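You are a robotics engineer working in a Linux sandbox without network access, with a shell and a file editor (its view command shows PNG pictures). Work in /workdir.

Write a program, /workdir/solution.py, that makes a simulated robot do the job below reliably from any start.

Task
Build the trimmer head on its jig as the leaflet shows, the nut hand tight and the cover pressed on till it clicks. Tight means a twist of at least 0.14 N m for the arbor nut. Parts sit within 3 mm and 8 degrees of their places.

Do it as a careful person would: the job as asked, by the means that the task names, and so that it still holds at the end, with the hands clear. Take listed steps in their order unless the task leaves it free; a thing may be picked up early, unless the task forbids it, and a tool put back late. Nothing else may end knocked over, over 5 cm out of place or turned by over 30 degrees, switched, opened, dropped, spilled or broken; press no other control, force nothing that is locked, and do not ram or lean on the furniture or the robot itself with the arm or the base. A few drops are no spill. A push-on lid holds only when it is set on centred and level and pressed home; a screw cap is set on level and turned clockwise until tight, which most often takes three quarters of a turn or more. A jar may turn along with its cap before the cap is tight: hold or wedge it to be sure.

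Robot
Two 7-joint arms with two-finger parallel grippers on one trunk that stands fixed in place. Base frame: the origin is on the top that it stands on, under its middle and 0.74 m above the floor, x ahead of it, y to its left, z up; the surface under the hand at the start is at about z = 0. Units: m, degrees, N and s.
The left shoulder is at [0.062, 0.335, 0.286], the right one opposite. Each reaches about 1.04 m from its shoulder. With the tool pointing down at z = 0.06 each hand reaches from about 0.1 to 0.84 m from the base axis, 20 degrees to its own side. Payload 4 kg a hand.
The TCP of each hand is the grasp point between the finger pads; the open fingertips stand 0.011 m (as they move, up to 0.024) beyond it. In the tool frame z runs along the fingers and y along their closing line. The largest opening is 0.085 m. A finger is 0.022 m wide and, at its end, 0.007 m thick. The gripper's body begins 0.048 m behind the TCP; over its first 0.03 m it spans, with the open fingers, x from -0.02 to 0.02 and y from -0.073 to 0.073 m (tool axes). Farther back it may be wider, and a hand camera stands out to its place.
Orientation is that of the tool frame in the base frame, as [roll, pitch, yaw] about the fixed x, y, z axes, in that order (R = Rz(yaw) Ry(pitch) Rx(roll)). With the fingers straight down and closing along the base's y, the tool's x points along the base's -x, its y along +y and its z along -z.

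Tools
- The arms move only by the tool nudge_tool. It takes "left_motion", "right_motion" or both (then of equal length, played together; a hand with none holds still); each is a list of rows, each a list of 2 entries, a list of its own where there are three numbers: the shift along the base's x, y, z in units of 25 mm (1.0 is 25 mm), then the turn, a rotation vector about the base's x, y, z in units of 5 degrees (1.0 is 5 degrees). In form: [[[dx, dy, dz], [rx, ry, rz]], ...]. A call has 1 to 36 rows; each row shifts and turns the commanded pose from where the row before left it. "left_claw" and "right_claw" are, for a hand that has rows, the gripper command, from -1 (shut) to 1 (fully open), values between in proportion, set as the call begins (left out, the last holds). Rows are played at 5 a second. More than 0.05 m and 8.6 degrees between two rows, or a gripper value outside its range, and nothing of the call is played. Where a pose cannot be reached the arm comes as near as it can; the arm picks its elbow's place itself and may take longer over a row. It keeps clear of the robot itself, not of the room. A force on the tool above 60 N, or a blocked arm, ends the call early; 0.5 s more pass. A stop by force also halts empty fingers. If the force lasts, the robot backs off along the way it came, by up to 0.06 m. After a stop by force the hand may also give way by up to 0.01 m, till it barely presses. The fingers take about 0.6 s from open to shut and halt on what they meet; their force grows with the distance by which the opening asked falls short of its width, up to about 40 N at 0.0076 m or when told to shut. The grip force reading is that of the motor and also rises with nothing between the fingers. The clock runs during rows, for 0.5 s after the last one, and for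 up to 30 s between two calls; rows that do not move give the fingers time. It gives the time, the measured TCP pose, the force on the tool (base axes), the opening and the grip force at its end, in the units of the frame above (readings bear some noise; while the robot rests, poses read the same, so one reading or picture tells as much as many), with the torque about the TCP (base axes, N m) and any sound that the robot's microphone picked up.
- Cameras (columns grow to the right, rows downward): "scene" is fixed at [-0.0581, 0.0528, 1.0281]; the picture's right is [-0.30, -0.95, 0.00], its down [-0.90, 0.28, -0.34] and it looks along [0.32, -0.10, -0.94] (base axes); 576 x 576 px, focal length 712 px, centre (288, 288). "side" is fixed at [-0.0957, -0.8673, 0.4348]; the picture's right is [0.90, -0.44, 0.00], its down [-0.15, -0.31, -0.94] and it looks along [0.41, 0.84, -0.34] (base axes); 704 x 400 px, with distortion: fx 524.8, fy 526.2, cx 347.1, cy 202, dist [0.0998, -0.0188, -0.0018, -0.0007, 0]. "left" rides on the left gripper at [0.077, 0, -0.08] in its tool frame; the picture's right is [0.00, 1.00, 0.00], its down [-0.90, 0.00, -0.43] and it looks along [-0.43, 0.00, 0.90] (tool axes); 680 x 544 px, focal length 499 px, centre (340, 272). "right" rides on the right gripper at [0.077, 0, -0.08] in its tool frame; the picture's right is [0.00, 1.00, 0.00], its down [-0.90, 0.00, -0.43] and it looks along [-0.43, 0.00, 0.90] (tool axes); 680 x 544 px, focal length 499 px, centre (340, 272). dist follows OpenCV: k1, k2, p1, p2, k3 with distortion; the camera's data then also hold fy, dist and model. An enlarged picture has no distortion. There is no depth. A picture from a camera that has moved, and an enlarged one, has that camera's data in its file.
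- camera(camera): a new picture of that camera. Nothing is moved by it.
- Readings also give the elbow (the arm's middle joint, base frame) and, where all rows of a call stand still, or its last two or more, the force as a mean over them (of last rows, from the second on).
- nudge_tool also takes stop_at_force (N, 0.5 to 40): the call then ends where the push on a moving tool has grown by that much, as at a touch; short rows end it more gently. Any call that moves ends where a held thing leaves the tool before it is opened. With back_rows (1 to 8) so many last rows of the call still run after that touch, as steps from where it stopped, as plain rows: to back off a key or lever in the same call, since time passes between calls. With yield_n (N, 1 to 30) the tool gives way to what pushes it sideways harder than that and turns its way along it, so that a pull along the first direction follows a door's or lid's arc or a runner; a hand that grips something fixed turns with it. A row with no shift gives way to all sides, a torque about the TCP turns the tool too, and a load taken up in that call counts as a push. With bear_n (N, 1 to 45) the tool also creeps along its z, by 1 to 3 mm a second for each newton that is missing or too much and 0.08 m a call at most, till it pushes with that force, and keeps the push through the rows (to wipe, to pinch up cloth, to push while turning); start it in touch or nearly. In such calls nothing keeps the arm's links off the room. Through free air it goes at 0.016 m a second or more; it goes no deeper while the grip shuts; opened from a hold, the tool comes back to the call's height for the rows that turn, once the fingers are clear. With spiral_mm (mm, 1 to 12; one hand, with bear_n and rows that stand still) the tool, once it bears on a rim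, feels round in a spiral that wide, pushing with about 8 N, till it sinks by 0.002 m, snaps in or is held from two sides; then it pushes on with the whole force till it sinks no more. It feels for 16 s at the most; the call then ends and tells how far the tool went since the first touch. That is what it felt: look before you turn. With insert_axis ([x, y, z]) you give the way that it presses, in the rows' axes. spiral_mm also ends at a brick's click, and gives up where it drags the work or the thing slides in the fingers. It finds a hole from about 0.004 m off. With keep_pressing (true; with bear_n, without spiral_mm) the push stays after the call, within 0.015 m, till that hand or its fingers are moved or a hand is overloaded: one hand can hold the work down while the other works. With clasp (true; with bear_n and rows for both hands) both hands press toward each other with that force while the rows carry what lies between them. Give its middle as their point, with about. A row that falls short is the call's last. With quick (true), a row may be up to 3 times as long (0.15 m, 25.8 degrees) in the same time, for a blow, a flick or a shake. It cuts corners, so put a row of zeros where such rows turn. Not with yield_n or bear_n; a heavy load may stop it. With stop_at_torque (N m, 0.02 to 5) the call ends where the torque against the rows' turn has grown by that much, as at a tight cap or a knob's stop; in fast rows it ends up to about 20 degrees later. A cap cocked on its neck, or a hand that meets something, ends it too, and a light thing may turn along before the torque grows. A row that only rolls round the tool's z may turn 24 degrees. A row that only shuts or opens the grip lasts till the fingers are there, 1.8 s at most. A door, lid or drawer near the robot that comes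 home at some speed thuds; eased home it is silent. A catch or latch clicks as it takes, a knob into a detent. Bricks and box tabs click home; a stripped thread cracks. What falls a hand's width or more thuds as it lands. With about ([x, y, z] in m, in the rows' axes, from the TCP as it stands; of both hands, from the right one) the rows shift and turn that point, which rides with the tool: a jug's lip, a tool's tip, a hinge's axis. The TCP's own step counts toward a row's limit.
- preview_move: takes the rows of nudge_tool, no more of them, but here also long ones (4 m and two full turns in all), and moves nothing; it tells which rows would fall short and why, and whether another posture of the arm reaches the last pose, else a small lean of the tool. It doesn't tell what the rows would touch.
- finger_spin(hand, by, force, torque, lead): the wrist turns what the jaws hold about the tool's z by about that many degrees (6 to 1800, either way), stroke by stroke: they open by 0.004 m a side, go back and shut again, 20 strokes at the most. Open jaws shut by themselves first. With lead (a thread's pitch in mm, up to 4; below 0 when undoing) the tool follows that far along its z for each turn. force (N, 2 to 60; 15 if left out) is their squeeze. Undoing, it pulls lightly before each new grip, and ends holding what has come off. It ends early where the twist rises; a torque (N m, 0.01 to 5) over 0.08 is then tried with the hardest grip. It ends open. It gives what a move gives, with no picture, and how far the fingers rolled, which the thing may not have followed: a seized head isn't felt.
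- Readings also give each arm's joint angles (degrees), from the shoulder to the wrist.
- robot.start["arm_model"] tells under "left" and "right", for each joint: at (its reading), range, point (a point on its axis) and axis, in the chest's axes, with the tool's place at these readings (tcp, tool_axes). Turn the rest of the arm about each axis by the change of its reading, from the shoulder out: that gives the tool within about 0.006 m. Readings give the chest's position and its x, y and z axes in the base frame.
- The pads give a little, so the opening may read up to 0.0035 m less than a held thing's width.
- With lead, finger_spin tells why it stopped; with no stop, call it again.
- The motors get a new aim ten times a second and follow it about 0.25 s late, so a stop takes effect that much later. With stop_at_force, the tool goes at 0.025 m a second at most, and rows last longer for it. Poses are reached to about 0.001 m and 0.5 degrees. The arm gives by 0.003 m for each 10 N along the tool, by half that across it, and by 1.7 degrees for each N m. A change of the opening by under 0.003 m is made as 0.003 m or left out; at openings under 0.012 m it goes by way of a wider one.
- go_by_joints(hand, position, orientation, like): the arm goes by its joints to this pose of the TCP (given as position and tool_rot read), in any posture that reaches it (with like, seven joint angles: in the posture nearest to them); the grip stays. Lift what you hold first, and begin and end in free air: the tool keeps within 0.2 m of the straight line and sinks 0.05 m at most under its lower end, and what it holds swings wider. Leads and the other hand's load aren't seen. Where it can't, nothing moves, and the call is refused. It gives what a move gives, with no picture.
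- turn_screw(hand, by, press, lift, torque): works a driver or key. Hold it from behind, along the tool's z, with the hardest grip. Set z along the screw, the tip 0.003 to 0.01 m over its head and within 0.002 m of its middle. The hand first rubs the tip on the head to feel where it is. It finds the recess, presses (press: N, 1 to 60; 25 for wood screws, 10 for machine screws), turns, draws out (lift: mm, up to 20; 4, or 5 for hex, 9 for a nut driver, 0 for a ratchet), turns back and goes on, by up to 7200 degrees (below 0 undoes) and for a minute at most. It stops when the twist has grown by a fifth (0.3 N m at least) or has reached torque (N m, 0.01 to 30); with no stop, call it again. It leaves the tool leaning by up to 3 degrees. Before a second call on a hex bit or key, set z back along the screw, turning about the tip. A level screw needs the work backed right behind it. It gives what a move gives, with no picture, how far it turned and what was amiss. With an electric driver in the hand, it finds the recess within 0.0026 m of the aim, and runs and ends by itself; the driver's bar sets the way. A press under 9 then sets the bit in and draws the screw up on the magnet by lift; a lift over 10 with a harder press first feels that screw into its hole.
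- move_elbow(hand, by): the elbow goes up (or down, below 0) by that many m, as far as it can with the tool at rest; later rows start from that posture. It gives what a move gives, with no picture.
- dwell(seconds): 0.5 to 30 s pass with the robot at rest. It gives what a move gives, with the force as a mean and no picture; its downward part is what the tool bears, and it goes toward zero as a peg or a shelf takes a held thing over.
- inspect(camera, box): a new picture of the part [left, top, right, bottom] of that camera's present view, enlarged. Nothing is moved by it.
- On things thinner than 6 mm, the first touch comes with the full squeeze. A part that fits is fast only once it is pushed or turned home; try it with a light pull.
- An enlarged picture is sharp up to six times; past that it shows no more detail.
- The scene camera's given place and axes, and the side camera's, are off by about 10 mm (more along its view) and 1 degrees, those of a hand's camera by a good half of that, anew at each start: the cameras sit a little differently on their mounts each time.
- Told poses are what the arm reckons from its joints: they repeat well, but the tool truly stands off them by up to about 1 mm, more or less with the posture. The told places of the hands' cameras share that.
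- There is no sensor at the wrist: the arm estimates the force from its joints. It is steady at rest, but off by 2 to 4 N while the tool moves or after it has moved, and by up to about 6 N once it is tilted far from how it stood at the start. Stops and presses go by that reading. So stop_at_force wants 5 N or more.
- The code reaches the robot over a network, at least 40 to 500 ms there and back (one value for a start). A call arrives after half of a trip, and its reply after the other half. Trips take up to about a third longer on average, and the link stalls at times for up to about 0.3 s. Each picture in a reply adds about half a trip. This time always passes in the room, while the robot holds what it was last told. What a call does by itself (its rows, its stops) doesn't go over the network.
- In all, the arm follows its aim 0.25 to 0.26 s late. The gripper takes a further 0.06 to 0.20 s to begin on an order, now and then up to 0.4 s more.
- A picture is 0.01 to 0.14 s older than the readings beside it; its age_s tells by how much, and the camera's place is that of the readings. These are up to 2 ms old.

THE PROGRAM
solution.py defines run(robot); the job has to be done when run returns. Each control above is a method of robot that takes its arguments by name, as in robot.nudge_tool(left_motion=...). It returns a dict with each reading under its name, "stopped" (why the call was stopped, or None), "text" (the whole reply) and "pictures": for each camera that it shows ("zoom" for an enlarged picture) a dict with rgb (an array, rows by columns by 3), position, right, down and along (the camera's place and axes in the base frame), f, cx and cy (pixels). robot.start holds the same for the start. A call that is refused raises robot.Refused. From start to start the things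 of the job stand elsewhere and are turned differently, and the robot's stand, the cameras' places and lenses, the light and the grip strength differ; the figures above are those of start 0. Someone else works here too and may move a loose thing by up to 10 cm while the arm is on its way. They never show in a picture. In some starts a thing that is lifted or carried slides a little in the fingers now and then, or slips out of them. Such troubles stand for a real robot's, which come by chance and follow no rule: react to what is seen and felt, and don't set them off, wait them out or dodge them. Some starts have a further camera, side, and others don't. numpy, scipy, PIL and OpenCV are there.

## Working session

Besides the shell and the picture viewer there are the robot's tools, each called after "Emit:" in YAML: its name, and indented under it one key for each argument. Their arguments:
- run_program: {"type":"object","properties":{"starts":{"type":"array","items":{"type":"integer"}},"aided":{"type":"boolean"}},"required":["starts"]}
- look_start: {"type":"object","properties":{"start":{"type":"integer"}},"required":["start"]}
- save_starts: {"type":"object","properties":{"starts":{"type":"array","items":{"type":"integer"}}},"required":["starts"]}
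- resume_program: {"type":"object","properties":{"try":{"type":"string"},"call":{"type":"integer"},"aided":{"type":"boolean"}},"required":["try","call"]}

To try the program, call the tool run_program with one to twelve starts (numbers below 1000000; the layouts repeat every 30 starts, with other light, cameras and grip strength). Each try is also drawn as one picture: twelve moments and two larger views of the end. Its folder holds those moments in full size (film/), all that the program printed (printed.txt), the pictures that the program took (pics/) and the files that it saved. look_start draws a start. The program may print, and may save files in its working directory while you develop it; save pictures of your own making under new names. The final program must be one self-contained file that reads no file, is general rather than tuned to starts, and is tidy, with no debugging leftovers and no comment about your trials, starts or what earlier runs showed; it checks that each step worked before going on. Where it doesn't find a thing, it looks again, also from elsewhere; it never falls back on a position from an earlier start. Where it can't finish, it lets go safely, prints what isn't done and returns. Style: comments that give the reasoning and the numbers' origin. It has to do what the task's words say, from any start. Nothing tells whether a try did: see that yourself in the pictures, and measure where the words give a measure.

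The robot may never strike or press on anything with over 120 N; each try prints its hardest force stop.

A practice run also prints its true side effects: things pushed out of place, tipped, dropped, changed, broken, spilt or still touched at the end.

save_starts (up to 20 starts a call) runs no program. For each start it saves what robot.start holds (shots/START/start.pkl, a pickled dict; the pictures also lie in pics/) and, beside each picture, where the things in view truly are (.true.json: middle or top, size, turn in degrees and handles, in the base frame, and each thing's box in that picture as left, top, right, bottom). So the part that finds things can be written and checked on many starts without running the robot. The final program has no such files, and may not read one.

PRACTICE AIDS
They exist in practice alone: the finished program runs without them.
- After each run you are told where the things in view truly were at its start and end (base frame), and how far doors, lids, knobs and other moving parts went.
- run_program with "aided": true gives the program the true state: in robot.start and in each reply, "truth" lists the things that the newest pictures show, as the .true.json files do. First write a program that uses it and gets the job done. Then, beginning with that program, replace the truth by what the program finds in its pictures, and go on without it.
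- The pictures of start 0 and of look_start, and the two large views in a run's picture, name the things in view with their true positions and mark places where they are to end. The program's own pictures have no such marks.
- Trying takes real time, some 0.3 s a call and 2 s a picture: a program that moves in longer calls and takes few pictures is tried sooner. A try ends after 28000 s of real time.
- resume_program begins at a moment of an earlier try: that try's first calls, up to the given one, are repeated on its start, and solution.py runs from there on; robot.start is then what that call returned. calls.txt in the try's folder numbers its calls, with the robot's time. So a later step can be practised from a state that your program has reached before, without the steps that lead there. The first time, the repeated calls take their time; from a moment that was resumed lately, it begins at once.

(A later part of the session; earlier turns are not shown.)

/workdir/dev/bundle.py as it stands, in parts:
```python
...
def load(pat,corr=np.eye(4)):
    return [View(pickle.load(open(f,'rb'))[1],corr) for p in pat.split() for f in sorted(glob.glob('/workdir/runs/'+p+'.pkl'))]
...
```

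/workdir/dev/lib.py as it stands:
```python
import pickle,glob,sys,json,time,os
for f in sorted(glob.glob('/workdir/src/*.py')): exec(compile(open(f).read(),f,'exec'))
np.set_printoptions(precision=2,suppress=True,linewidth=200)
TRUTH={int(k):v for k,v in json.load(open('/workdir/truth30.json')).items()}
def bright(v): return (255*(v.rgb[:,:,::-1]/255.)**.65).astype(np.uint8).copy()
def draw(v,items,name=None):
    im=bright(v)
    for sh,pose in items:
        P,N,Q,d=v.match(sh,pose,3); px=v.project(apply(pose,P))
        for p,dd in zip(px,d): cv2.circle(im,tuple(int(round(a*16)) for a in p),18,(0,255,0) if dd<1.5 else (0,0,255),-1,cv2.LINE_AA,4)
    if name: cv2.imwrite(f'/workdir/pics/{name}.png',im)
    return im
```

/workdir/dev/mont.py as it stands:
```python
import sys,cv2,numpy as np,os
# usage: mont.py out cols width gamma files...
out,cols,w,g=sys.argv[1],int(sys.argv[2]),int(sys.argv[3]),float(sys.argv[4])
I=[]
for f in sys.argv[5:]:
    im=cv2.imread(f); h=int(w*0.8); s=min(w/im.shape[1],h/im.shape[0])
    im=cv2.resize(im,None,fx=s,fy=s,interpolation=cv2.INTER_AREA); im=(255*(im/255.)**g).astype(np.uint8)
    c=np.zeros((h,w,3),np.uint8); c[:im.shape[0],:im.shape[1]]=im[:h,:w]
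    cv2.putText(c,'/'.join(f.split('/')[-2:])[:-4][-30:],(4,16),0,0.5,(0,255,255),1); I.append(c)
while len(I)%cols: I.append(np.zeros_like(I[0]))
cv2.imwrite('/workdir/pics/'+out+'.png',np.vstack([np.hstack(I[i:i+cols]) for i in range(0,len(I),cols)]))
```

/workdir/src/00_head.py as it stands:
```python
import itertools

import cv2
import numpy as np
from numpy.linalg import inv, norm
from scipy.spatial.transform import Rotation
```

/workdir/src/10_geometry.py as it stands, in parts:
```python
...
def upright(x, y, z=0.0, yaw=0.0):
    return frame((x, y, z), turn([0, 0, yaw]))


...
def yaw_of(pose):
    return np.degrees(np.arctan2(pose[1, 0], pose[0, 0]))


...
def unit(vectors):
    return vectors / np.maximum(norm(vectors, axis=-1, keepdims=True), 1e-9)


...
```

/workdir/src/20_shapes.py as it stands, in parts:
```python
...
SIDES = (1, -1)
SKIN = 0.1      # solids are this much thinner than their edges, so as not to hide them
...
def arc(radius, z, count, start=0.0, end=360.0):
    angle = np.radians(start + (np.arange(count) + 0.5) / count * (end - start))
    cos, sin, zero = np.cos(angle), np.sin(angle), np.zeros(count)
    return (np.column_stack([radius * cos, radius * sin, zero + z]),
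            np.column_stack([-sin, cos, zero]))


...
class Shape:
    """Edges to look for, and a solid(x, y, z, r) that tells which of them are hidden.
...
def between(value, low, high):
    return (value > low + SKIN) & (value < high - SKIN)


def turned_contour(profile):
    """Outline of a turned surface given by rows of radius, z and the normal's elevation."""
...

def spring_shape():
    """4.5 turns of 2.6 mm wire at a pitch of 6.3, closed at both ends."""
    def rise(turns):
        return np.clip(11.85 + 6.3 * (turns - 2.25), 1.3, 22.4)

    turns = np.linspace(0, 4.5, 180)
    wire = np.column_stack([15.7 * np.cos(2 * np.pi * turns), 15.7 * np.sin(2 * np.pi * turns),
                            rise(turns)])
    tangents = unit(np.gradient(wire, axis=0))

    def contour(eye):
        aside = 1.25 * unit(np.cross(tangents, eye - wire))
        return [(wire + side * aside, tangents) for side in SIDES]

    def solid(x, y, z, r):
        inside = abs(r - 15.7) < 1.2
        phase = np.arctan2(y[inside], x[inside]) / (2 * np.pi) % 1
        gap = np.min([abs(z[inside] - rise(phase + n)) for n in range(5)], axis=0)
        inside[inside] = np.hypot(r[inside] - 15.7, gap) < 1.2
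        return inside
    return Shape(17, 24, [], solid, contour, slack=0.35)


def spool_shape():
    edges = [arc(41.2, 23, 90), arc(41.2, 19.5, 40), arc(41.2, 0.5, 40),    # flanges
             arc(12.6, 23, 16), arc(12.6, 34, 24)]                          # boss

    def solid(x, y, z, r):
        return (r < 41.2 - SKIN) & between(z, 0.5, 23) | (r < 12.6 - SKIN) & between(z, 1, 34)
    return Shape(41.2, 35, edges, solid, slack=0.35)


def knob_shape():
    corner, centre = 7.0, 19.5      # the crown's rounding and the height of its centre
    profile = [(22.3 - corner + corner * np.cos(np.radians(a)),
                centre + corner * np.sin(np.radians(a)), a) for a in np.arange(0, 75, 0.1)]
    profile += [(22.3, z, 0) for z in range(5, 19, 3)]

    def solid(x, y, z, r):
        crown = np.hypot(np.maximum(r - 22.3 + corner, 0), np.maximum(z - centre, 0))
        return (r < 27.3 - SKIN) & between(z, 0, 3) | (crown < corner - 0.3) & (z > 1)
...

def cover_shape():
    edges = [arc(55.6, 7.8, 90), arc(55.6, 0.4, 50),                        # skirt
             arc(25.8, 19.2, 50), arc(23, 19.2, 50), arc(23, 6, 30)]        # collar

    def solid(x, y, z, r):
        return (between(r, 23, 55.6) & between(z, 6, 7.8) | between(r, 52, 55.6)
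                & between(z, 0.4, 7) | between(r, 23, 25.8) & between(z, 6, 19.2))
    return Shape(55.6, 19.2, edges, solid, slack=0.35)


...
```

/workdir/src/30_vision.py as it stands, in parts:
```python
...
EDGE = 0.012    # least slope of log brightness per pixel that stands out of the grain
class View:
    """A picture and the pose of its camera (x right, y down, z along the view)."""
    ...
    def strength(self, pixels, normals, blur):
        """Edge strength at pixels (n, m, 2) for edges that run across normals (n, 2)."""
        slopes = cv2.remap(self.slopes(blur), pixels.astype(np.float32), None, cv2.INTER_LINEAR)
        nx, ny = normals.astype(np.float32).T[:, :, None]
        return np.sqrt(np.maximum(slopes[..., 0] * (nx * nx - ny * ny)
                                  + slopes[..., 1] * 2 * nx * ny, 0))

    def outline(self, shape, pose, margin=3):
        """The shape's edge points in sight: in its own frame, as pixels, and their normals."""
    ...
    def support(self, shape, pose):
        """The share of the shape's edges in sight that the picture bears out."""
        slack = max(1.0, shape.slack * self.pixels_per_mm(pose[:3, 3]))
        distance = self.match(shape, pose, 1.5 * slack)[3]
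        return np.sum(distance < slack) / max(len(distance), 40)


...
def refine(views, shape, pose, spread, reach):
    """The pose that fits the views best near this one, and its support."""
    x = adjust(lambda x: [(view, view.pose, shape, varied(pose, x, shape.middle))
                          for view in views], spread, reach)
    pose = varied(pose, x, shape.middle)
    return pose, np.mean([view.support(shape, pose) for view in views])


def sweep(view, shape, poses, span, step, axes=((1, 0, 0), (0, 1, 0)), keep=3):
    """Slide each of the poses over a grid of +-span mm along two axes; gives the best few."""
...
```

View /workdir/start0/pics/000_scene.png

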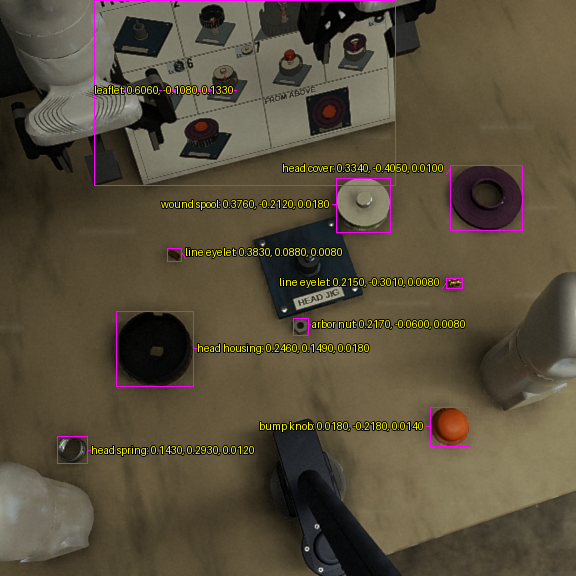

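```bash
cd /workdir && python3 -c "
import json
T=json.load(open('truth30.json'))
print(json.dumps(T['0'])[:2500])
"; ls runs/009_start1 runs/009_start1/pics runs/006_start0 runs/007_start0 runs/008_start0 | head -120; cat runs/009_start1/calls.txt | head -20
```

```text
[{"name": "head housing", "centre": [0.246, 0.149, 0.018], "size": [0.099, 0.104, 0.036], "yaw": 158.0, "tilt": 0, "foot_top_z": [0.0, 0.036], "box": [330, 0, 468, 54]}, {"name": "line eyelet", "centre": [0.215, -0.301, 0.008], "size": [0.007, 0.018, 0.016], "yaw": 174.0, "tilt": 0, "foot_top_z": [0.0, 0.016]}, {"name": "line eyelet", "centre": [0.383, 0.088, 0.008], "size": [0.007, 0.018, 0.016], "yaw": 132.0, "tilt": 0, "foot_top_z": [0.0, 0.016], "box": [308, 148, 329, 173]}, {"name": "head spring", "centre": [0.143, 0.293, 0.012], "size": [0.034, 0.034, 0.024], "yaw": -135.0, "tilt": 0, "foot_top_z": [0.0, 0.024]}, {"name": "wound spool", "centre": [0.376, -0.212, 0.018], "size": [0.08, 0.08, 0.035], "yaw": 178.0, "tilt": 0, "foot_top_z": [0.0, 0.035], "box": [0, 115, 27, 196]}, {"name": "bump knob", "centre": [0.018, -0.218, 0.014], "size": [0.053, 0.053, 0.028], "yaw": 175.0, "tilt": 0, "foot_top_z": [0.0, 0.028]}, {"name": "arbor nut", "centre": [0.217, -0.06, 0.008], "size": [0.019, 0.022, 0.016], "yaw": -58.0, "tilt": 0, "foot_top_z": [0.0, 0.016]}, {"name": "head cover", "centre": [0.334, -0.405, 0.01], "size": [0.11, 0.11, 0.019], "yaw": -83.0, "tilt": 0, "foot_top_z": [0.0, 0.019]}, {"name": "leaflet", "centre": [0.606, -0.108, 0.133], "size": [0.42, 0.193, 0.265], "yaw": -91.0, "tilt": 0, "foot_top_z": [0.0, 0.265], "box": [0, 286, 338, 544]}]
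runs/006_start0:
calls.txt
cover_0.pkl
cover_0.png
cover_1.pkl
cover_1.png
cover_2.pkl
cover_2.png
cover_3.pkl
cover_3.png
eye_0.pkl
eye_0.png
eye_1.pkl
eye_1.png
eye_2.pkl
eye_2.png
eye_3.pkl
eye_3.png
film
film.png
hous_0.pkl
hous_0.png
hous_1.pkl
hous_1.png
hous_2.pkl
hous_2.png
hous_3.pkl
hous_3.png
jig_left0.pkl
jig_left0.png
jig_left1.pkl
jig_left1.png
jig_left2.pkl
jig_left2.png
jig_left3.pkl
jig_left3.png
jig_left4.pkl
jig_left4.png
jig_left5.pkl
jig_left5.png
jig_left6.pkl
jig_left6.png
jig_right0.pkl
jig_right0.png
jig_right1.pkl
jig_right1.png
jig_right2.pkl
jig_right2.png
jig_right3.pkl
jig_right3.png
jig_right4.pkl
jig_right4.png
jig_right5.pkl
jig_right5.png
jig_right6.pkl
jig_right6.png
nut_0.pkl
nut_0.png
nut_1.pkl
nut_1.png
nut_2.pkl
nut_2.png
nut_3.pkl
nut_3.png
pics
printed.txt
solution.py
spool_0.pkl
spool_0.png
spool_1.pkl
spool_1.png
spool_2.pkl
spool_2.png
spool_3.pkl
spool_3.png
spring_0.pkl
spring_0.png
spring_1.pkl
spring_1.png
spring_2.pkl
spring_2.png

runs/007_start0:
calls.txt
film
film.png
pics
printed.txt
solution.py
spring_0.pkl
spring_0.png
spring_1.pkl
spring_1.png
spring_2.pkl
spring_2.png

runs/008_start0:
calls.txt
film
film.png
knob_0.pkl
knob_0.png
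knob_1.pkl
knob_1.png
knob_2.pkl
knob_2.png
pics
printed.txt
solution.py

runs/009_start1:
calls.txt
data.pkl
film
film.png
pics
printed.txt
solution.py

runs/009_start1/pics:
1 6.4 s nudge_tool
2 12.1 s nudge_tool
3 12.4 s camera
4 12.9 s inspect
5 13.4 s inspect
6 13.8 s inspect
7 14.2 s inspect
8 14.6 s inspect
9 15.0 s inspect
10 15.3 s inspect
11 15.7 s inspect
12 18.8 s nudge_tool
13 19.0 s camera
14 22.7 s nudge_tool
15 26.0 s nudge_tool
16 26.3 s camera
17 29.4 s nudge_tool
```

```bash
cd /workdir && ls pics | tr '\n' ' ' | head -c 2500; echo; ls runs/003_start0 runs/004_start0 runs/005_start0| tr '\n' ' '; cat dev/bundle.py | head -30
```

```text
a.png b.png cover0.png cover1.png cover2.png cover3.png cover4.png eye0.png eye1.png eye2.png eye3.png eye4.png eye5.png eye6.png eye7.png hous0.png hous1.png hous2.png hous3.png hous4.png hous5.png hous6.png j0.png j1.png j10.png j11.png j12.png j13.png j2.png j3.png j4.png j5.png j6.png j7.png j8.png j9.png knob0.png knob1.png knob2.png m0.png m1.png m2.png nut0.png nut1.png nut2.png nut3.png spool0.png spool1.png spool2.png spool3.png spool4.png spool5.png 
runs/003_start0: calls.txt film film.png pics printed.txt solution.py  runs/004_start0: calls.txt cover0.pkl cover0.png cover1.pkl cover1.png eye0.pkl eye0.png eye1.pkl eye1.png eye2.pkl eye2.png eye3.pkl eye3.png film film.png full_jig0.png full_jig1.png full_nut0.png hous0.pkl hous0.png hous1.pkl hous1.png hous2.pkl hous2.png jig0.pkl jig0.png jig1.pkl jig1.png jig2.pkl jig2.png jigb0.pkl jigb0.png knob0.pkl knob0.png nut0.pkl nut0.png nut1.pkl nut1.png pics printed.txt solution.py spool0.pkl spool0.png spool1.pkl spool1.png spring0.pkl spring0.png spring1.pkl spring1.png  runs/005_start0: calls.txt film film.png pics printed.txt solution.py import pickle,glob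,sys
for f in ['src/00_head.py','src/10_geometry.py','src/30_vision.py','dev/shapes_fit.py']: exec(open('/workdir/'+f).read())
np.set_printoptions(precision=2,suppress=True,linewidth=200)
def load(pat,corr=np.eye(4)):
    return [View(pickle.load(open(f,'rb'))[1],corr) for p in pat.split() for f in sorted(glob.glob('/workdir/runs/'+p+'.pkl'))]
def draw(v,sh,pose,name):
    im=(255*(v.rgb[:,:,::-1]/255.)**.6).astype(np.uint8).copy()
    P,N,Q,d=v.match(sh,pose,3); px=v.project(apply(pose,P))
    for p,dd in zip(px,d): cv2.circle(im,tuple(int(round(a*16)) for a in p),24,(0,255,0) if dd<1.5 else (0,0,255),-1,cv2.LINE_AA,4)
    cv2.imwrite(f'/workdir/pics/{name}.png',im)
def dims(name,items):
    # refit the dimensions with poses held
    mk=globals()[name]; d=D[name]; K=list(d)
    for win in (6,3):
        obs=[]
        for v,pose in items:
            sh=mk(d); eye_=apply(inv(pose),v.pose[:3,3]); allp=sh.edges_from(eye_,True)[0]
            P,N,Q,dist=v.match(sh,pose,win); ok=np.isfinite(dist)
            idx=np.array([np.argmin(norm(allp-p,axis=1)) for p in P[ok]]); obs.append((v,pose,eye_,idx,N[ok],Q[ok]))
        x0=np.array([d[k] for k in K],float); n=len(K)
        def res(x):
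            sh=mk(dict(zip(K,x)))
            return np.concatenate([np.clip(np.sum((v.project(apply(varied(pose,np.r_[x[n+3+3*i:n+6+3*i]+[x[n],x[n+1],0],0,0,x[n+2]]),sh.edges_from(e_,True)[0][idx]))-Q)*N,1),-20,20) for i,(v,pose,e_,idx,N,Q) in enumerate(obs)]+[(x[:n]-x0)*.3]+[x[n+3:]/.3]*8)
        from scipy.optimize import least_squares
        r=least_squares(res,np.r_[x0,np.zeros(3+3*len(items))],loss='soft_l1',f_scale=.5,max_nfev=15)
        d.update(zip(K,r.x))
    return r.x[n+3:].reshape(-1,3)
if __name__=='__main__':
    C={};V={h:load(f'006_start0/jig_{h}?') for h in('left','right')}
    for it in range(3):
```

```bash
cd /workdir && cat > dev/t2.py <<'E'
exec(open('/workdir/dev/lib.py').read())
C,_=pickle.load(open('dev/cal1.pkl','rb'))
def load(pat,corr=np.eye(4)):
    return [View(pickle.load(open(f,'rb'))[1],corr) for p in pat.split() for f in sorted(glob.glob('/workdir/runs/'+p+'.pkl'))]
sets={'housing':('left','006_start0/hous_?',(246,149,0,68)),'eyelet':('left','006_start0/eye_?',(383,88,0,42)),
'nut':('left','006_start0/nut_?',(217,-60,0,-28)),'spool':('right','006_start0/spool_?',(376,-212,0,0)),
'cover':('right','006_start0/cover_?',(334,-405,0,0)),'knob':('left','008_start0/knob_?',(18,-218,0,0)),'spring':('right','007_start0/spring_?',(143,293,0,-135))}
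for n,(h,pat,p0) in sets.items():
    V=load(pat,C[h][0]); p=upright(*p0); sh=globals()[n+'_shape']()
    t=time.time()
    p=sweep(V[0],sh,[p],2,.25)[0]
    p,s=refine(V,sh,p,[2,2,1,0,0,3],1.0)
    print(n,p[:3,3],round(yaw_of(p),1),[round(v.support(sh,p),2) for v in V],time.time()-t)
    for i,v in enumerate(V): draw(v,[(sh,p)],f's_{n}{i}')
E
python3 dev/t2.py; python3 dev/mont.py m0 3 600 1 pics/s_spring[012].png pics/s_knob[012].png pics/s_spool[012].png; ls runs/003_start0/pics
```

```text
housing [245.41 148.77  -0.21] 68.5 [np.float64(0.63), np.float64(0.94), np.float64(0.93), np.float64(0.25)] 0.1271204948425293
eyelet [382.77  88.09  -0.25] 41.4 [np.float64(0.96), np.float64(0.45), np.float64(0.43), np.float64(0.99)] 0.12317085266113281
nut [217.04 -60.43  -0.01] -28.8 [np.float64(0.83), np.float64(0.78), np.float64(0.84), np.float64(0.66)] 0.1113119125366211
spool [ 375.78 -212.55   -0.32] 0.0 [np.float64(0.72), np.float64(0.64), np.float64(0.8), np.float64(0.79)] 0.09180021286010742
cover [ 334.02 -404.61    0.2 ] 0.0 [np.float64(0.95), np.float64(0.87), np.float64(0.95), np.float64(0.88)] 0.09669661521911621
knob [  18.58 -217.46   -0.29] 0.0 [np.float64(0.67), np.float64(0.54), np.float64(0.67)] 0.08933520317077637
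spring [142.93 292.41   0.19] -135.2 [np.float64(0.93), np.float64(0.91), np.float64(0.84)] 0.10964584350585938
000_left.json
000_left.png
000_right.json
000_right.png
000_scene.json
000_scene.png
000_side.json
000_side.png
004_right.json
004_right.png
005_zoom.json
005_zoom.png
006_zoom.json
006_zoom.png
007_zoom.json
007_zoom.png
008_zoom.json
008_zoom.png
009_zoom.json
009_zoom.png
010_zoom.json
010_zoom.png
011_zoom.json
011_zoom.png
012_zoom.json
012_zoom.png
```

View /workdir/pics/m0.png

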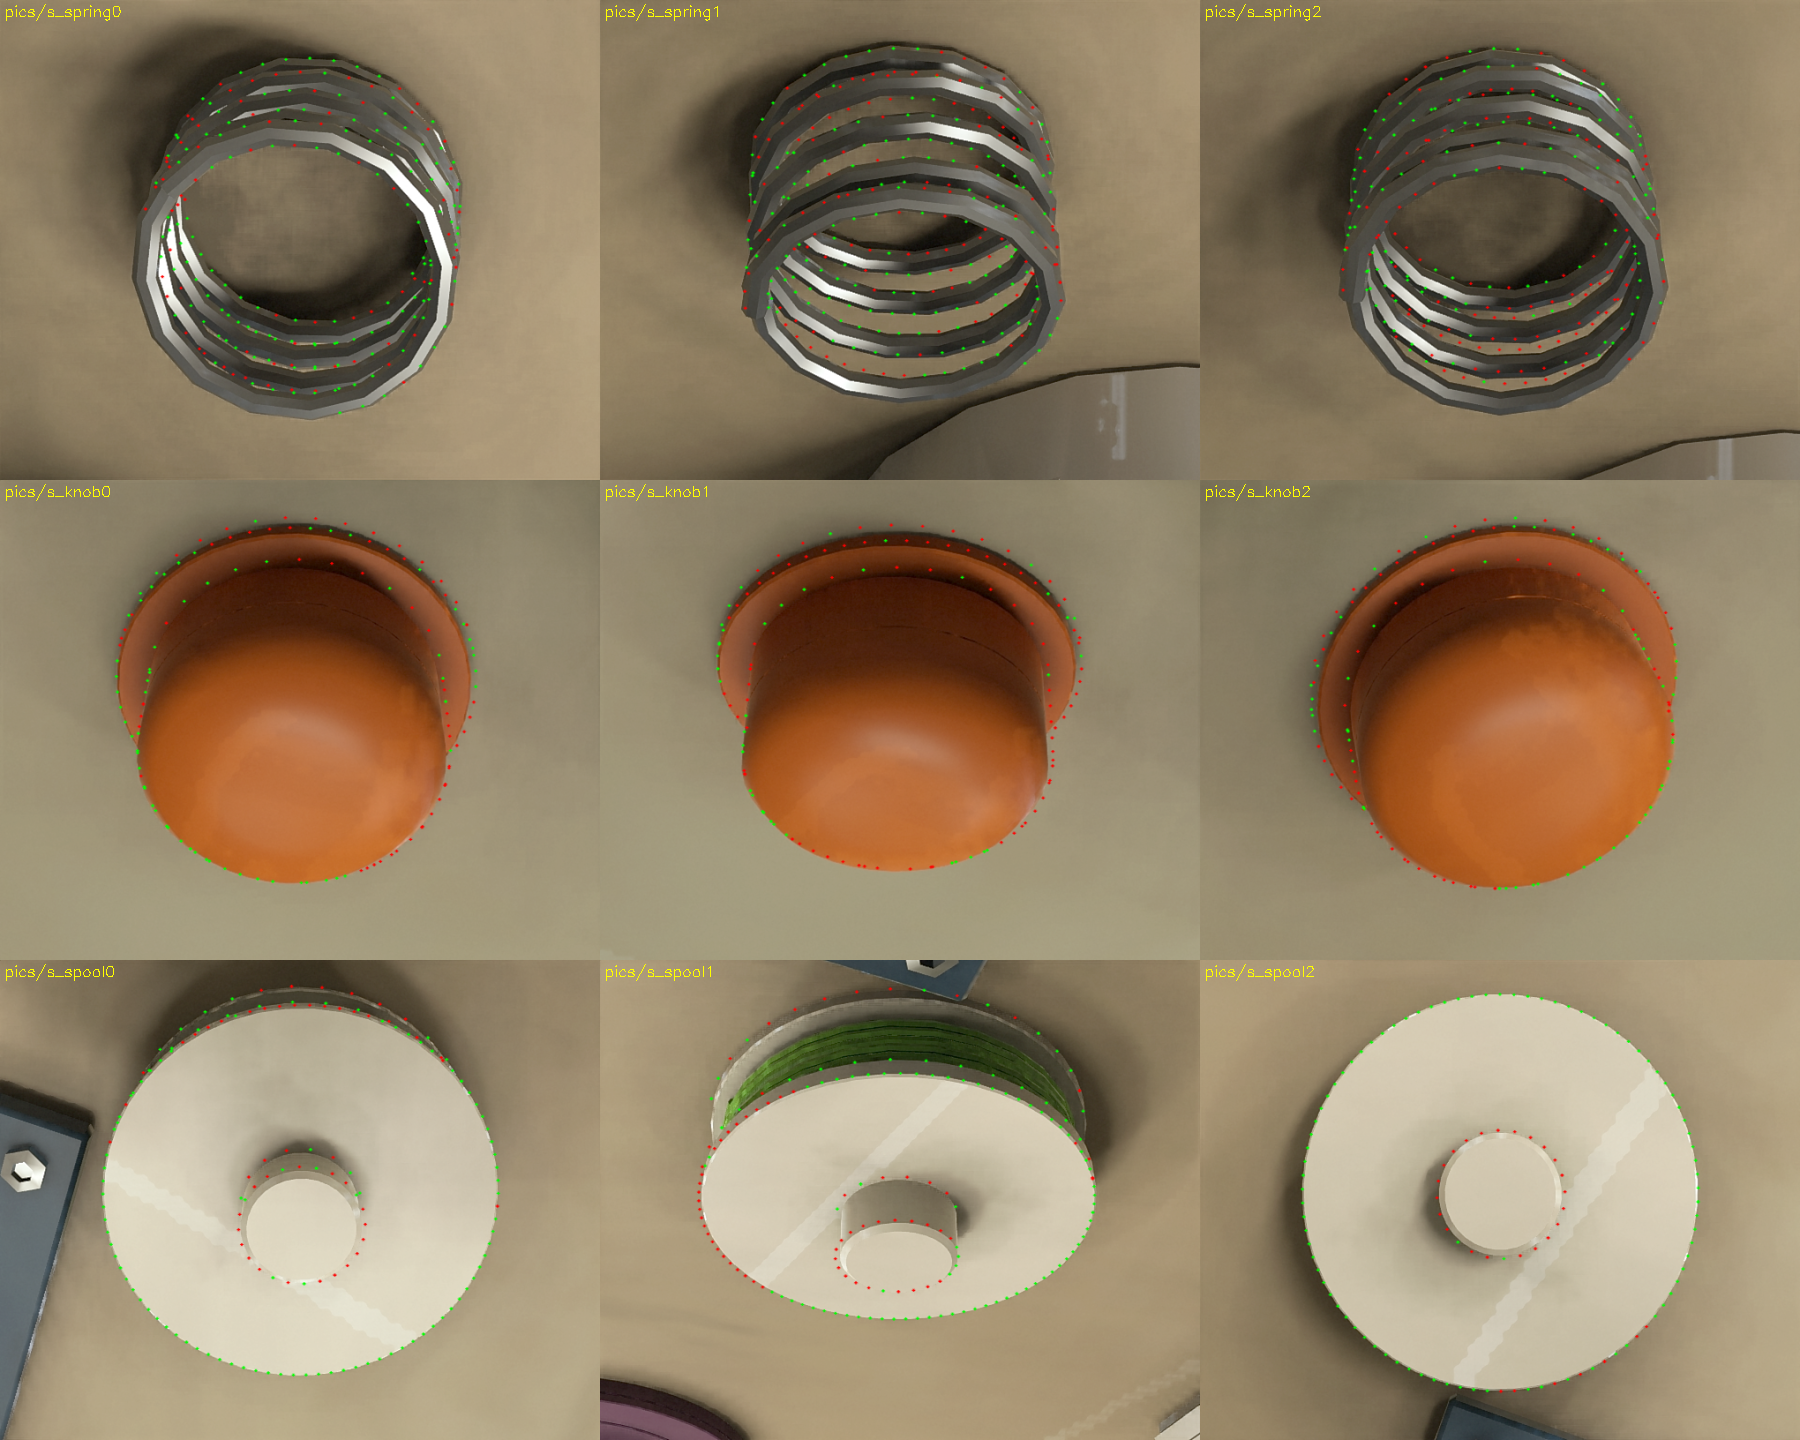

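```bash
cd /workdir && cat > dev/t3.py <<'E'
exec(open('/workdir/dev/lib.py').read())
from scipy.optimize import minimize
C,_=pickle.load(open('dev/cal1.pkl','rb'))
def load(pat,corr=np.eye(4)):
    return [View(pickle.load(open(f,'rb'))[1],corr) for p in pat.split() for f in sorted(glob.glob('/workdir/runs/'+p+'.pkl'))]
def spring(R=15.7,w=1.25,mid=11.85,pitch=6.3,lo=1.3,hi=22.4):
    def rise(t): return np.clip(mid+pitch*(t-2.25),lo,hi)
    t=np.linspace(0,4.5,180); wire=np.column_stack([R*np.cos(2*np.pi*t),R*np.sin(2*np.pi*t),rise(t)]); T=unit(np.gradient(wire,axis=0))
    def contour(eye):
        a=w*unit(np.cross(T,eye-wire)); return [(wire+s*a,T) for s in SIDES]
    def solid(x,y,z,r):
        i=abs(r-R)<w-.1; ph=np.arctan2(y[i],x[i])/(2*np.pi)%1
        gap=np.min([abs(z[i]-rise(ph+n))+99*(ph+n>4.5) for n in range(5)],axis=0); i[i]=np.hypot(r[i]-R,gap)<w-.1; return i
    return Shape(17,24,[],solid,contour,slack=.35)
def spool(R=41.2,z=23,z2=20,z0=.5,b=12,bt=11,bz=35):
    e=[arc(R,z,90),arc(R,z2,40),arc(R,z0,40),arc(b,z,24),arc(bt,bz,30)]
    return Shape(41,35,e,lambda x,y,zz,r:(r<R-SKIN)&between(zz,z0,z)|(r<bt-SKIN)&between(zz,1,bz)|(r<b-SKIN)&between(zz,1,bz-1),slack=.35)
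def knob(R=26.5,t=3,b=22,corner=7,centre=20,z0=.3):
    prof=[(b-corner+corner*np.cos(np.radians(a)),centre+corner*np.sin(np.radians(a)),a) for a in np.arange(0,75,.2)]+[(b,z,0) for z in range(5,18,3)]
    def solid(x,y,z,r):
        cr=np.hypot(np.maximum(r-b+corner,0),np.maximum(z-centre,0)); return (r<R-SKIN)&between(z,z0,t)|(cr<corner-.3)&(z>1)
    return Shape(27,28,[arc(R,t,60),arc(R,z0,40),arc(b,t,30)],solid,turned_contour(prof),slack=.35)
import inspect
for mk,h,pat,p0 in [(spool,'right','006_start0/spool_? 004_start0/spool?',(375.8,-212.5,0,0)),(knob,'left','008_start0/knob_?',(18.4,-217.8,0,0)),(spring,'right','007_start0/spring_?',(142.9,292.4,0,-135))]:
    V=load(pat,C[h][0]); d={k:p.default for k,p in inspect.signature(mk).parameters.items()}; p=upright(*p0)
    def score(d,P,blur):
        sh=mk(**d); S=[]
        for v,p in zip(V,P):
            _,px,n=v.outline(sh,p); s=v.strength(px[:,None],n,blur); S.append((s/(s+3*EDGE)).mean())
        return np.mean(S)
    for it,(st,blur) in enumerate([(.5,3),(.4,3),(.3,2),(.2,2),(.2,2),(.1,1.5),(.1,1.5),(.1,1.5),(.05,1.5)]):
        p,s=refine(V,mk(**d),p,[1,1,.05,0,0,2],.7); P=[refine([v],mk(**d),p,[.03,.03,.03,0,0,0],.4)[0] for v in V]
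        for k in d:
            d[k]=max([d[k]+j*st for j in (0,-1,1,-2,2)],key=lambda x:score({**d,k:x},P,blur))
        if mk is knob:
            j=max([0,-1,1,-2,2],key=lambda j:score({**d,'corner':d['corner']+j*st*2,'centre':d['centre']-j*st*1.3},P,blur)); d['corner']+=j*st*2; d['centre']-=j*st*1.3
    print(mk.__name__,p[:3,3],round(s,2),{k:round(float(x),2) for k,x in d.items()})
    for i,(v,q) in enumerate(zip(V,P)): draw(v,[(mk(**d),q)],f's_{mk.__name__}{i}')
E
time python3 dev/t3.py; python3 dev/mont.py m0 3 500 1 pics/s_spring[012].png pics/s_knob[012].png runs/003_start0/pics/00[5-9]_zoom.png runs/003_start0/pics/01[0]_zoom.png
```

```text
spool [ 375.8  -212.54    0.12] 0.84 {'R': 41.1, 'z': 22.6, 'z2': 19.15, 'z0': 0.3, 'b': 11.1, 'bt': 11.95, 'bz': 33.75}
knob [  18.04 -217.39   -0.04] 0.93 {'R': 26.95, 't': 2.9, 'b': 21.8, 'corner': 5.9, 'centre': 19.8, 'z0': 0.2}
spring [142.75 292.56  -0.01] 0.96 {'R': 15.85, 'w': 1.35, 'mid': 12.05, 'pitch': 6.7, 'lo': 1.3, 'hi': 22.05}
real	0m5.444s
user	0m5.486s
sys	0m0.115s
```

View /workdir/pics/m0.png

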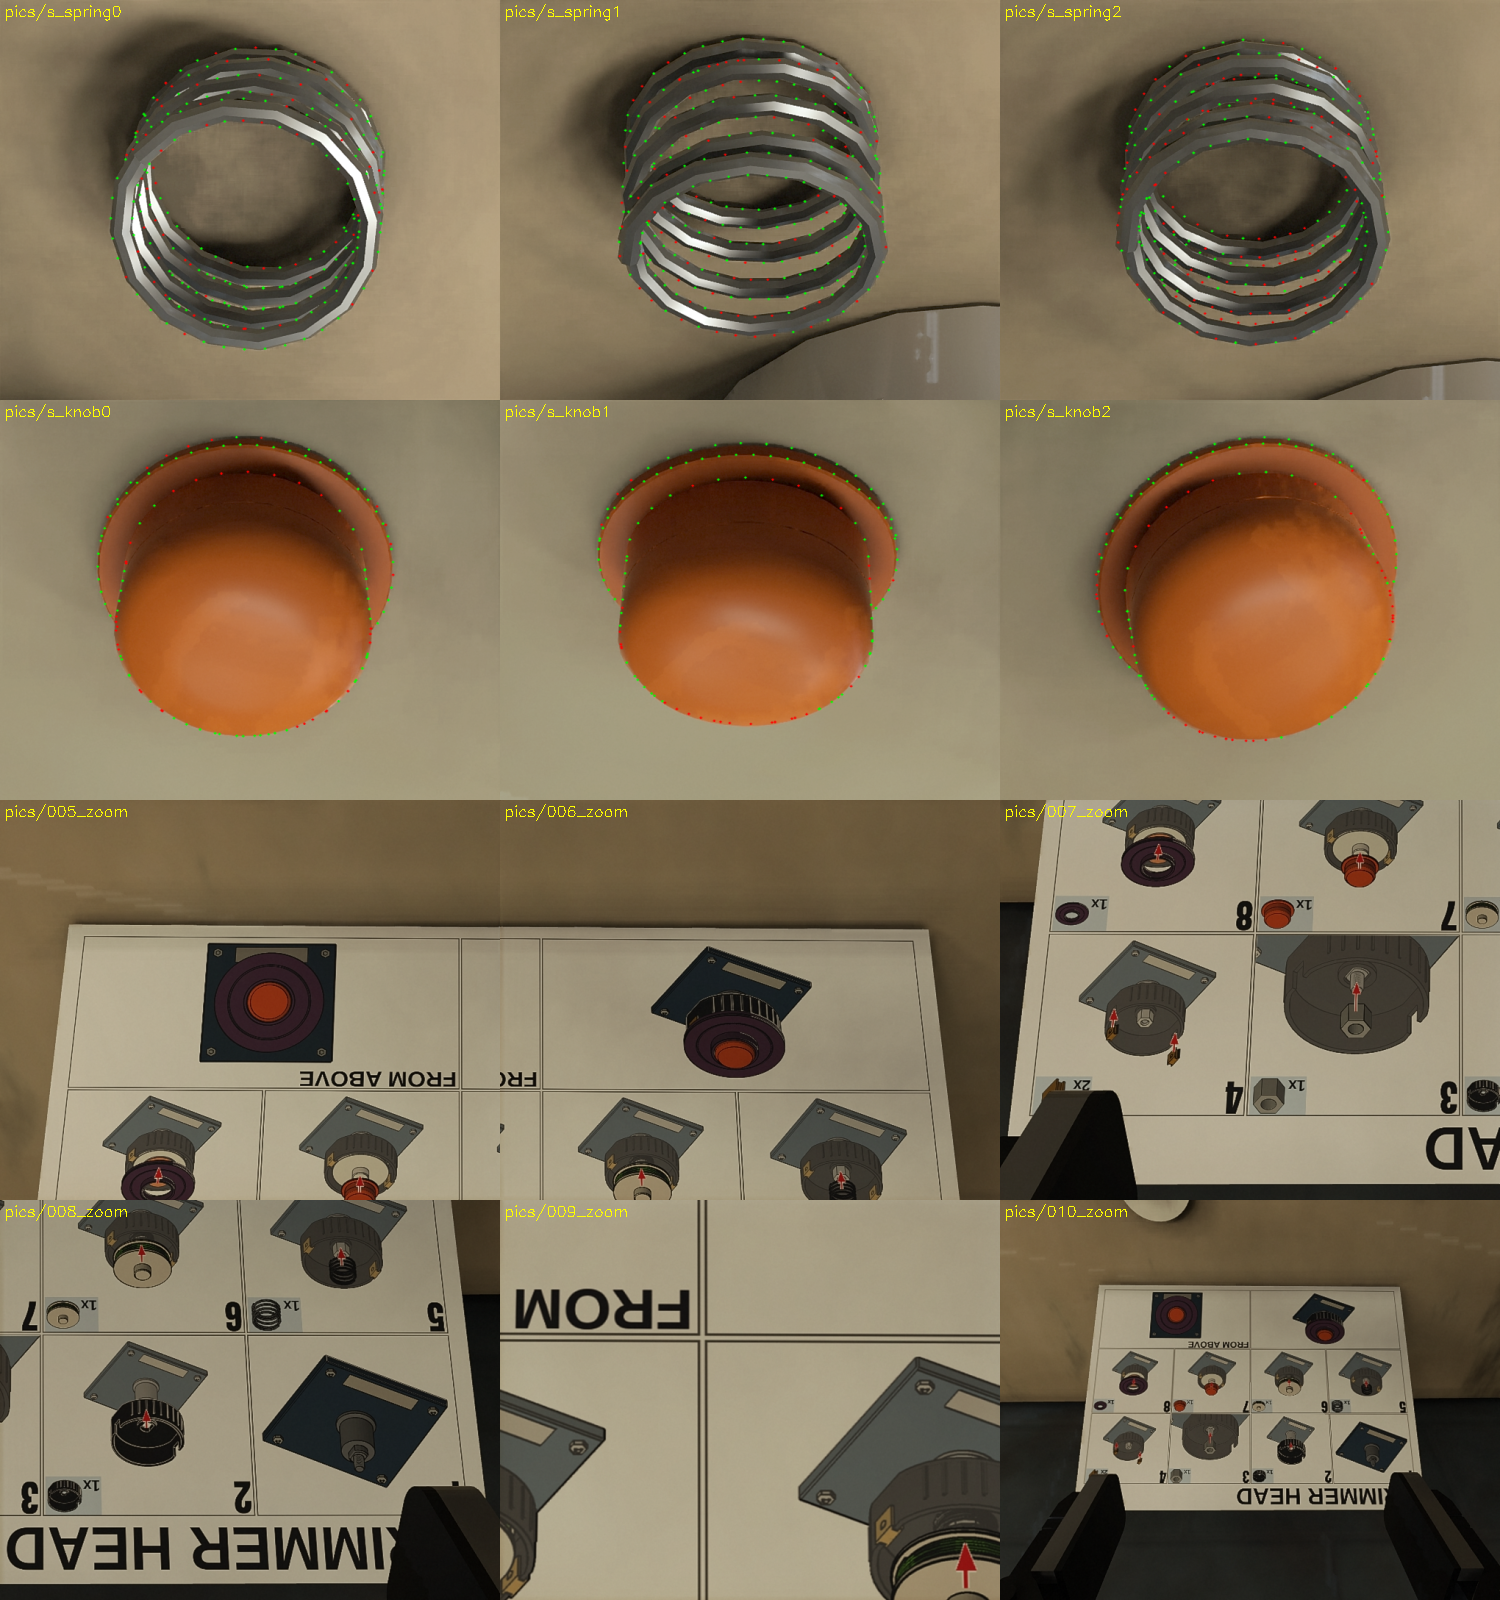

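```bash
cd /workdir && python3 - <<'E'
import re
s=open('src/20_shapes.py').read()
a=s.index('def spring_shape'); b=s.index('def cover_shape')
s=s[:a]+'''def spring_shape():
    """4.5 turns of 2.7 mm wire at a pitch of 6.7, closed at both ends."""
    def rise(turns):
        return np.clip(12 + 6.7 * (turns - 2.25), 1.3, 22.2)

    turns = np.linspace(0, 4.5, 180)
    wire = np.column_stack([15.8 * np.cos(2 * np.pi * turns), 15.8 * np.sin(2 * np.pi * turns),
                            rise(turns)])
    tangents = unit(np.gradient(wire, axis=0))

    def contour(eye):
        aside = 1.35 * unit(np.cross(tangents, eye - wire))
        return [(wire + side * aside, tangents) for side in SIDES]

    def solid(x, y, z, r):
        inside = abs(r - 15.8) < 1.25
        along = np.arctan2(y[inside], x[inside]) / (2 * np.pi) % 1 + np.arange(5)[:, None]
        gap = np.hypot(r[inside] - 15.8, z[inside] - rise(along))
        inside[inside] = np.any((gap < 1.25) & (along < 4.5), axis=0)
        return inside
    return Shape(17, 24, [], solid, contour, slack=0.35)


def spool_shape():
    edges = [arc(41.1, 22.7, 90), arc(41.1, 19.3, 40), arc(41.1, 0.4, 40),  # flanges
             arc(12, 22.7, 16), arc(12, 33.9, 24)]                          # boss

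    def solid(x, y, z, r):
        return (r < 41.1 - SKIN) & between(z, 0.4, 22.7) | (r < 12 - SKIN) & between(z, 1, 33.9)
    return Shape(41.2, 35, edges, solid, slack=0.35)


def knob_shape():
    corner, centre = 5.9, 19.8      # the crown's rounding and the height of its centre
    profile = [(21.8 - corner + corner * np.cos(np.radians(a)),
                centre + corner * np.sin(np.radians(a)), a) for a in np.arange(0, 75, 0.1)]
    profile += [(21.8, z, 0) for z in range(5, 19, 3)]

    def solid(x, y, z, r):
        crown = np.hypot(np.maximum(r - 21.8 + corner, 0), np.maximum(z - centre, 0))
        return (r < 27 - SKIN) & between(z, 0.2, 2.9) | (crown < corner - 0.3) & (z > 1)
    return Shape(27, 28, [arc(27, 2.9, 60), arc(27, 0.2, 40), arc(21.8, 2.9, 30)], solid,
                 turned_contour(profile), slack=0.35)


'''+s[b:]
open('src/20_shapes.py','w').write(s)
E
python3 - <<'E'
exec(open('/workdir/dev/lib.py').read())
for s,T in TRUTH.items():
    o=[]
    for t in T:
        c=np.array(t['centre'][:2])*1000
        o.append(f"{t['name'].split()[-1][:3]}({c[0]:.0f},{c[1]:.0f})")
    print(s,' '.join(o), [t['yaw']+90 for t in T if t['name']=='leaflet'])
E
```

```text
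0 hou(246,149) eye(215,-301) eye(383,88) spr(143,293) spo(376,-212) kno(18,-218) nut(217,-60) cov(334,-405) lea(606,-108) [-1.0]
1 hou(723,-32) eye(478,-71) eye(305,93) spr(688,134) spo(388,154) kno(579,220) nut(534,151) cov(197,8) lea(630,-226) [268.0]
2 hou(341,262) eye(167,-6) eye(504,-88) spr(236,43) spo(353,-79) kno(163,-139) nut(271,131) cov(378,-218) lea(655,49) [-3.0]
3 hou(132,18) eye(303,-254) eye(400,-178) spr(447,140) spo(436,-257) kno(459,-55) nut(172,191) cov(253,-413) lea(651,-146) [5.0]
4 hou(175,109) eye(401,13) eye(222,-83) spr(251,379) spo(340,-173) kno(200,-177) nut(232,-282) cov(345,-394) lea(569,73) [-9.0]
5 hou(588,52) eye(141,-134) eye(486,187) spr(667,170) spo(222,-69) kno(351,84) nut(527,-172) cov(199,196) lea(522,-331) [-90.0]
6 hou(290,117) eye(278,-320) eye(265,-17) spr(213,-85) spo(228,-230) kno(298,-389) nut(432,-128) cov(483,-328) lea(668,-1) [1.0]
7 hou(349,227) eye(441,-135) eye(98,-58) spr(149,240) spo(167,-236) kno(247,55) nut(112,-3) cov(427,-332) lea(617,117) [7.0]
8 hou(315,227) eye(237,122) eye(357,-176) spr(54,217) spo(225,-116) kno(233,-237) nut(179,246) cov(406,-261) lea(548,106) [-3.0]
9 hou(406,262) eye(237,-84) eye(380,-164) spr(223,159) spo(414,-42) kno(272,-191) nut(204,246) cov(517,-226) lea(635,237) [-6.0]
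10 hou(888,41) eye(474,223) eye(519,130) spr(775,180) spo(651,93) kno(421,3) nut(660,-124) cov(320,233) lea(719,-287) [259.0]
11 hou(346,364) eye(315,3) eye(300,-157) spr(311,214) spo(177,32) kno(131,-165) nut(126,143) cov(485,-170) lea(592,213) [4.0]
12 hou(296,287) eye(124,-88) eye(387,52) spr(152,332) spo(135,117) kno(308,-21) nut(370,-9) cov(293,-217) lea(588,64) [-12.0]
13 hou(334,296) eye(430,-283) eye(267,-210) spr(171,202) spo(107,-59) kno(253,-111) nut(295,-289) cov(423,-395) lea(584,63) [-1.0]
14 hou(367,244) eye(342,-252) eye(412,-107) spr(121,247) spo(309,-134) kno(44,-194) nut(194,167) cov(452,-306) lea(616,71) [-1.0]
15 hou(412,76) eye(440,-123) eye(344,-267) spr(290,105) spo(123,2) kno(219,-441) nut(348,258) cov(451,-298) lea(630,-6) [0.0]
16 hou(366,267) eye(402,100) eye(259,-11) spr(206,-19) spo(350,-224) kno(181,-229) nut(230,110) cov(531,-251) lea(635,120) [5.0]
17 hou(372,132) eye(357,-257) eye(270,60) spr(162,-6) spo(165,-126) kno(180,-354) nut(313,-222) cov(336,-404) lea(641,-14) [2.0]
18 hou(323,251) eye(258,114) eye(310,-37) spr(417,471) spo(205,-166) kno(167,47) nut(365,-23) cov(364,-182) lea(567,101) [2.0]
19 hou(678,-126) eye(387,19) eye(444,-33) spr(671,202) spo(568,154) kno(459,116) nut(675,259) cov(174,-106) lea(670,-326) [-89.0]
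20 hou(149,-17) eye(275,-60) eye(303,-228) spr(255,127) spo(389,23) kno(213,-266) nut(156,78) cov(533,-320) lea(660,31) [-5.0]
21 hou(723,-48) eye(419,98) eye(563,152) spr(794,182) spo(437,8) kno(362,167) nut(422,-126) cov(197,55) lea(561,-295) [-87.0]
22 hou(315,75) eye(153,164) eye(398,-428) spr(147,-40) spo(109,-205) kno(299,-176) nut(216,215) cov(341,-340) lea(526,-22) [8.0]
23 hou(630,203) eye(310,45) eye(403,71) spr(868,-44) spo(373,197) kno(448,-52) nut(508,128) cov(290,-205) lea(639,-285) [267.0]
24 hou(624,235) eye(605,-27) eye(239,-33) spr(678,42) spo(196,205) kno(410,189) nut(552,33) cov(215,-193) lea(563,-283) [262.0]
25 hou(136,161) eye(112,-246) eye(390,-181) spr(204,319) spo(257,-60) kno(101,-144) nut(301,147) cov(282,-296) lea(558,167) [-6.0]
26 hou(405,192) eye(380,58) eye(211,-222) spr(158,94) spo(323,-89) kno(270,149) nut(288,240) cov(519,-173) lea(597,127) [-1.0]
27 hou(194,150) eye(255,-101) eye(188,-106) spr(358,353) spo(484,-52) kno(155,-169) nut(347,-66) cov(418,-292) lea(670,147) [0.0]
28 hou(404,216) eye(546,-258) eye(177,90) spr(145,212) spo(221,-57) kno(98,-185) nut(145,38) cov(376,-159) lea(617,112) [-2.0]
29 hou(588,136) eye(284,-32) eye(563,34) spr(646,14) spo(422,-125) kno(244,202) nut(292,119) cov(226,-129) lea(528,-299) [-85.0]
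```

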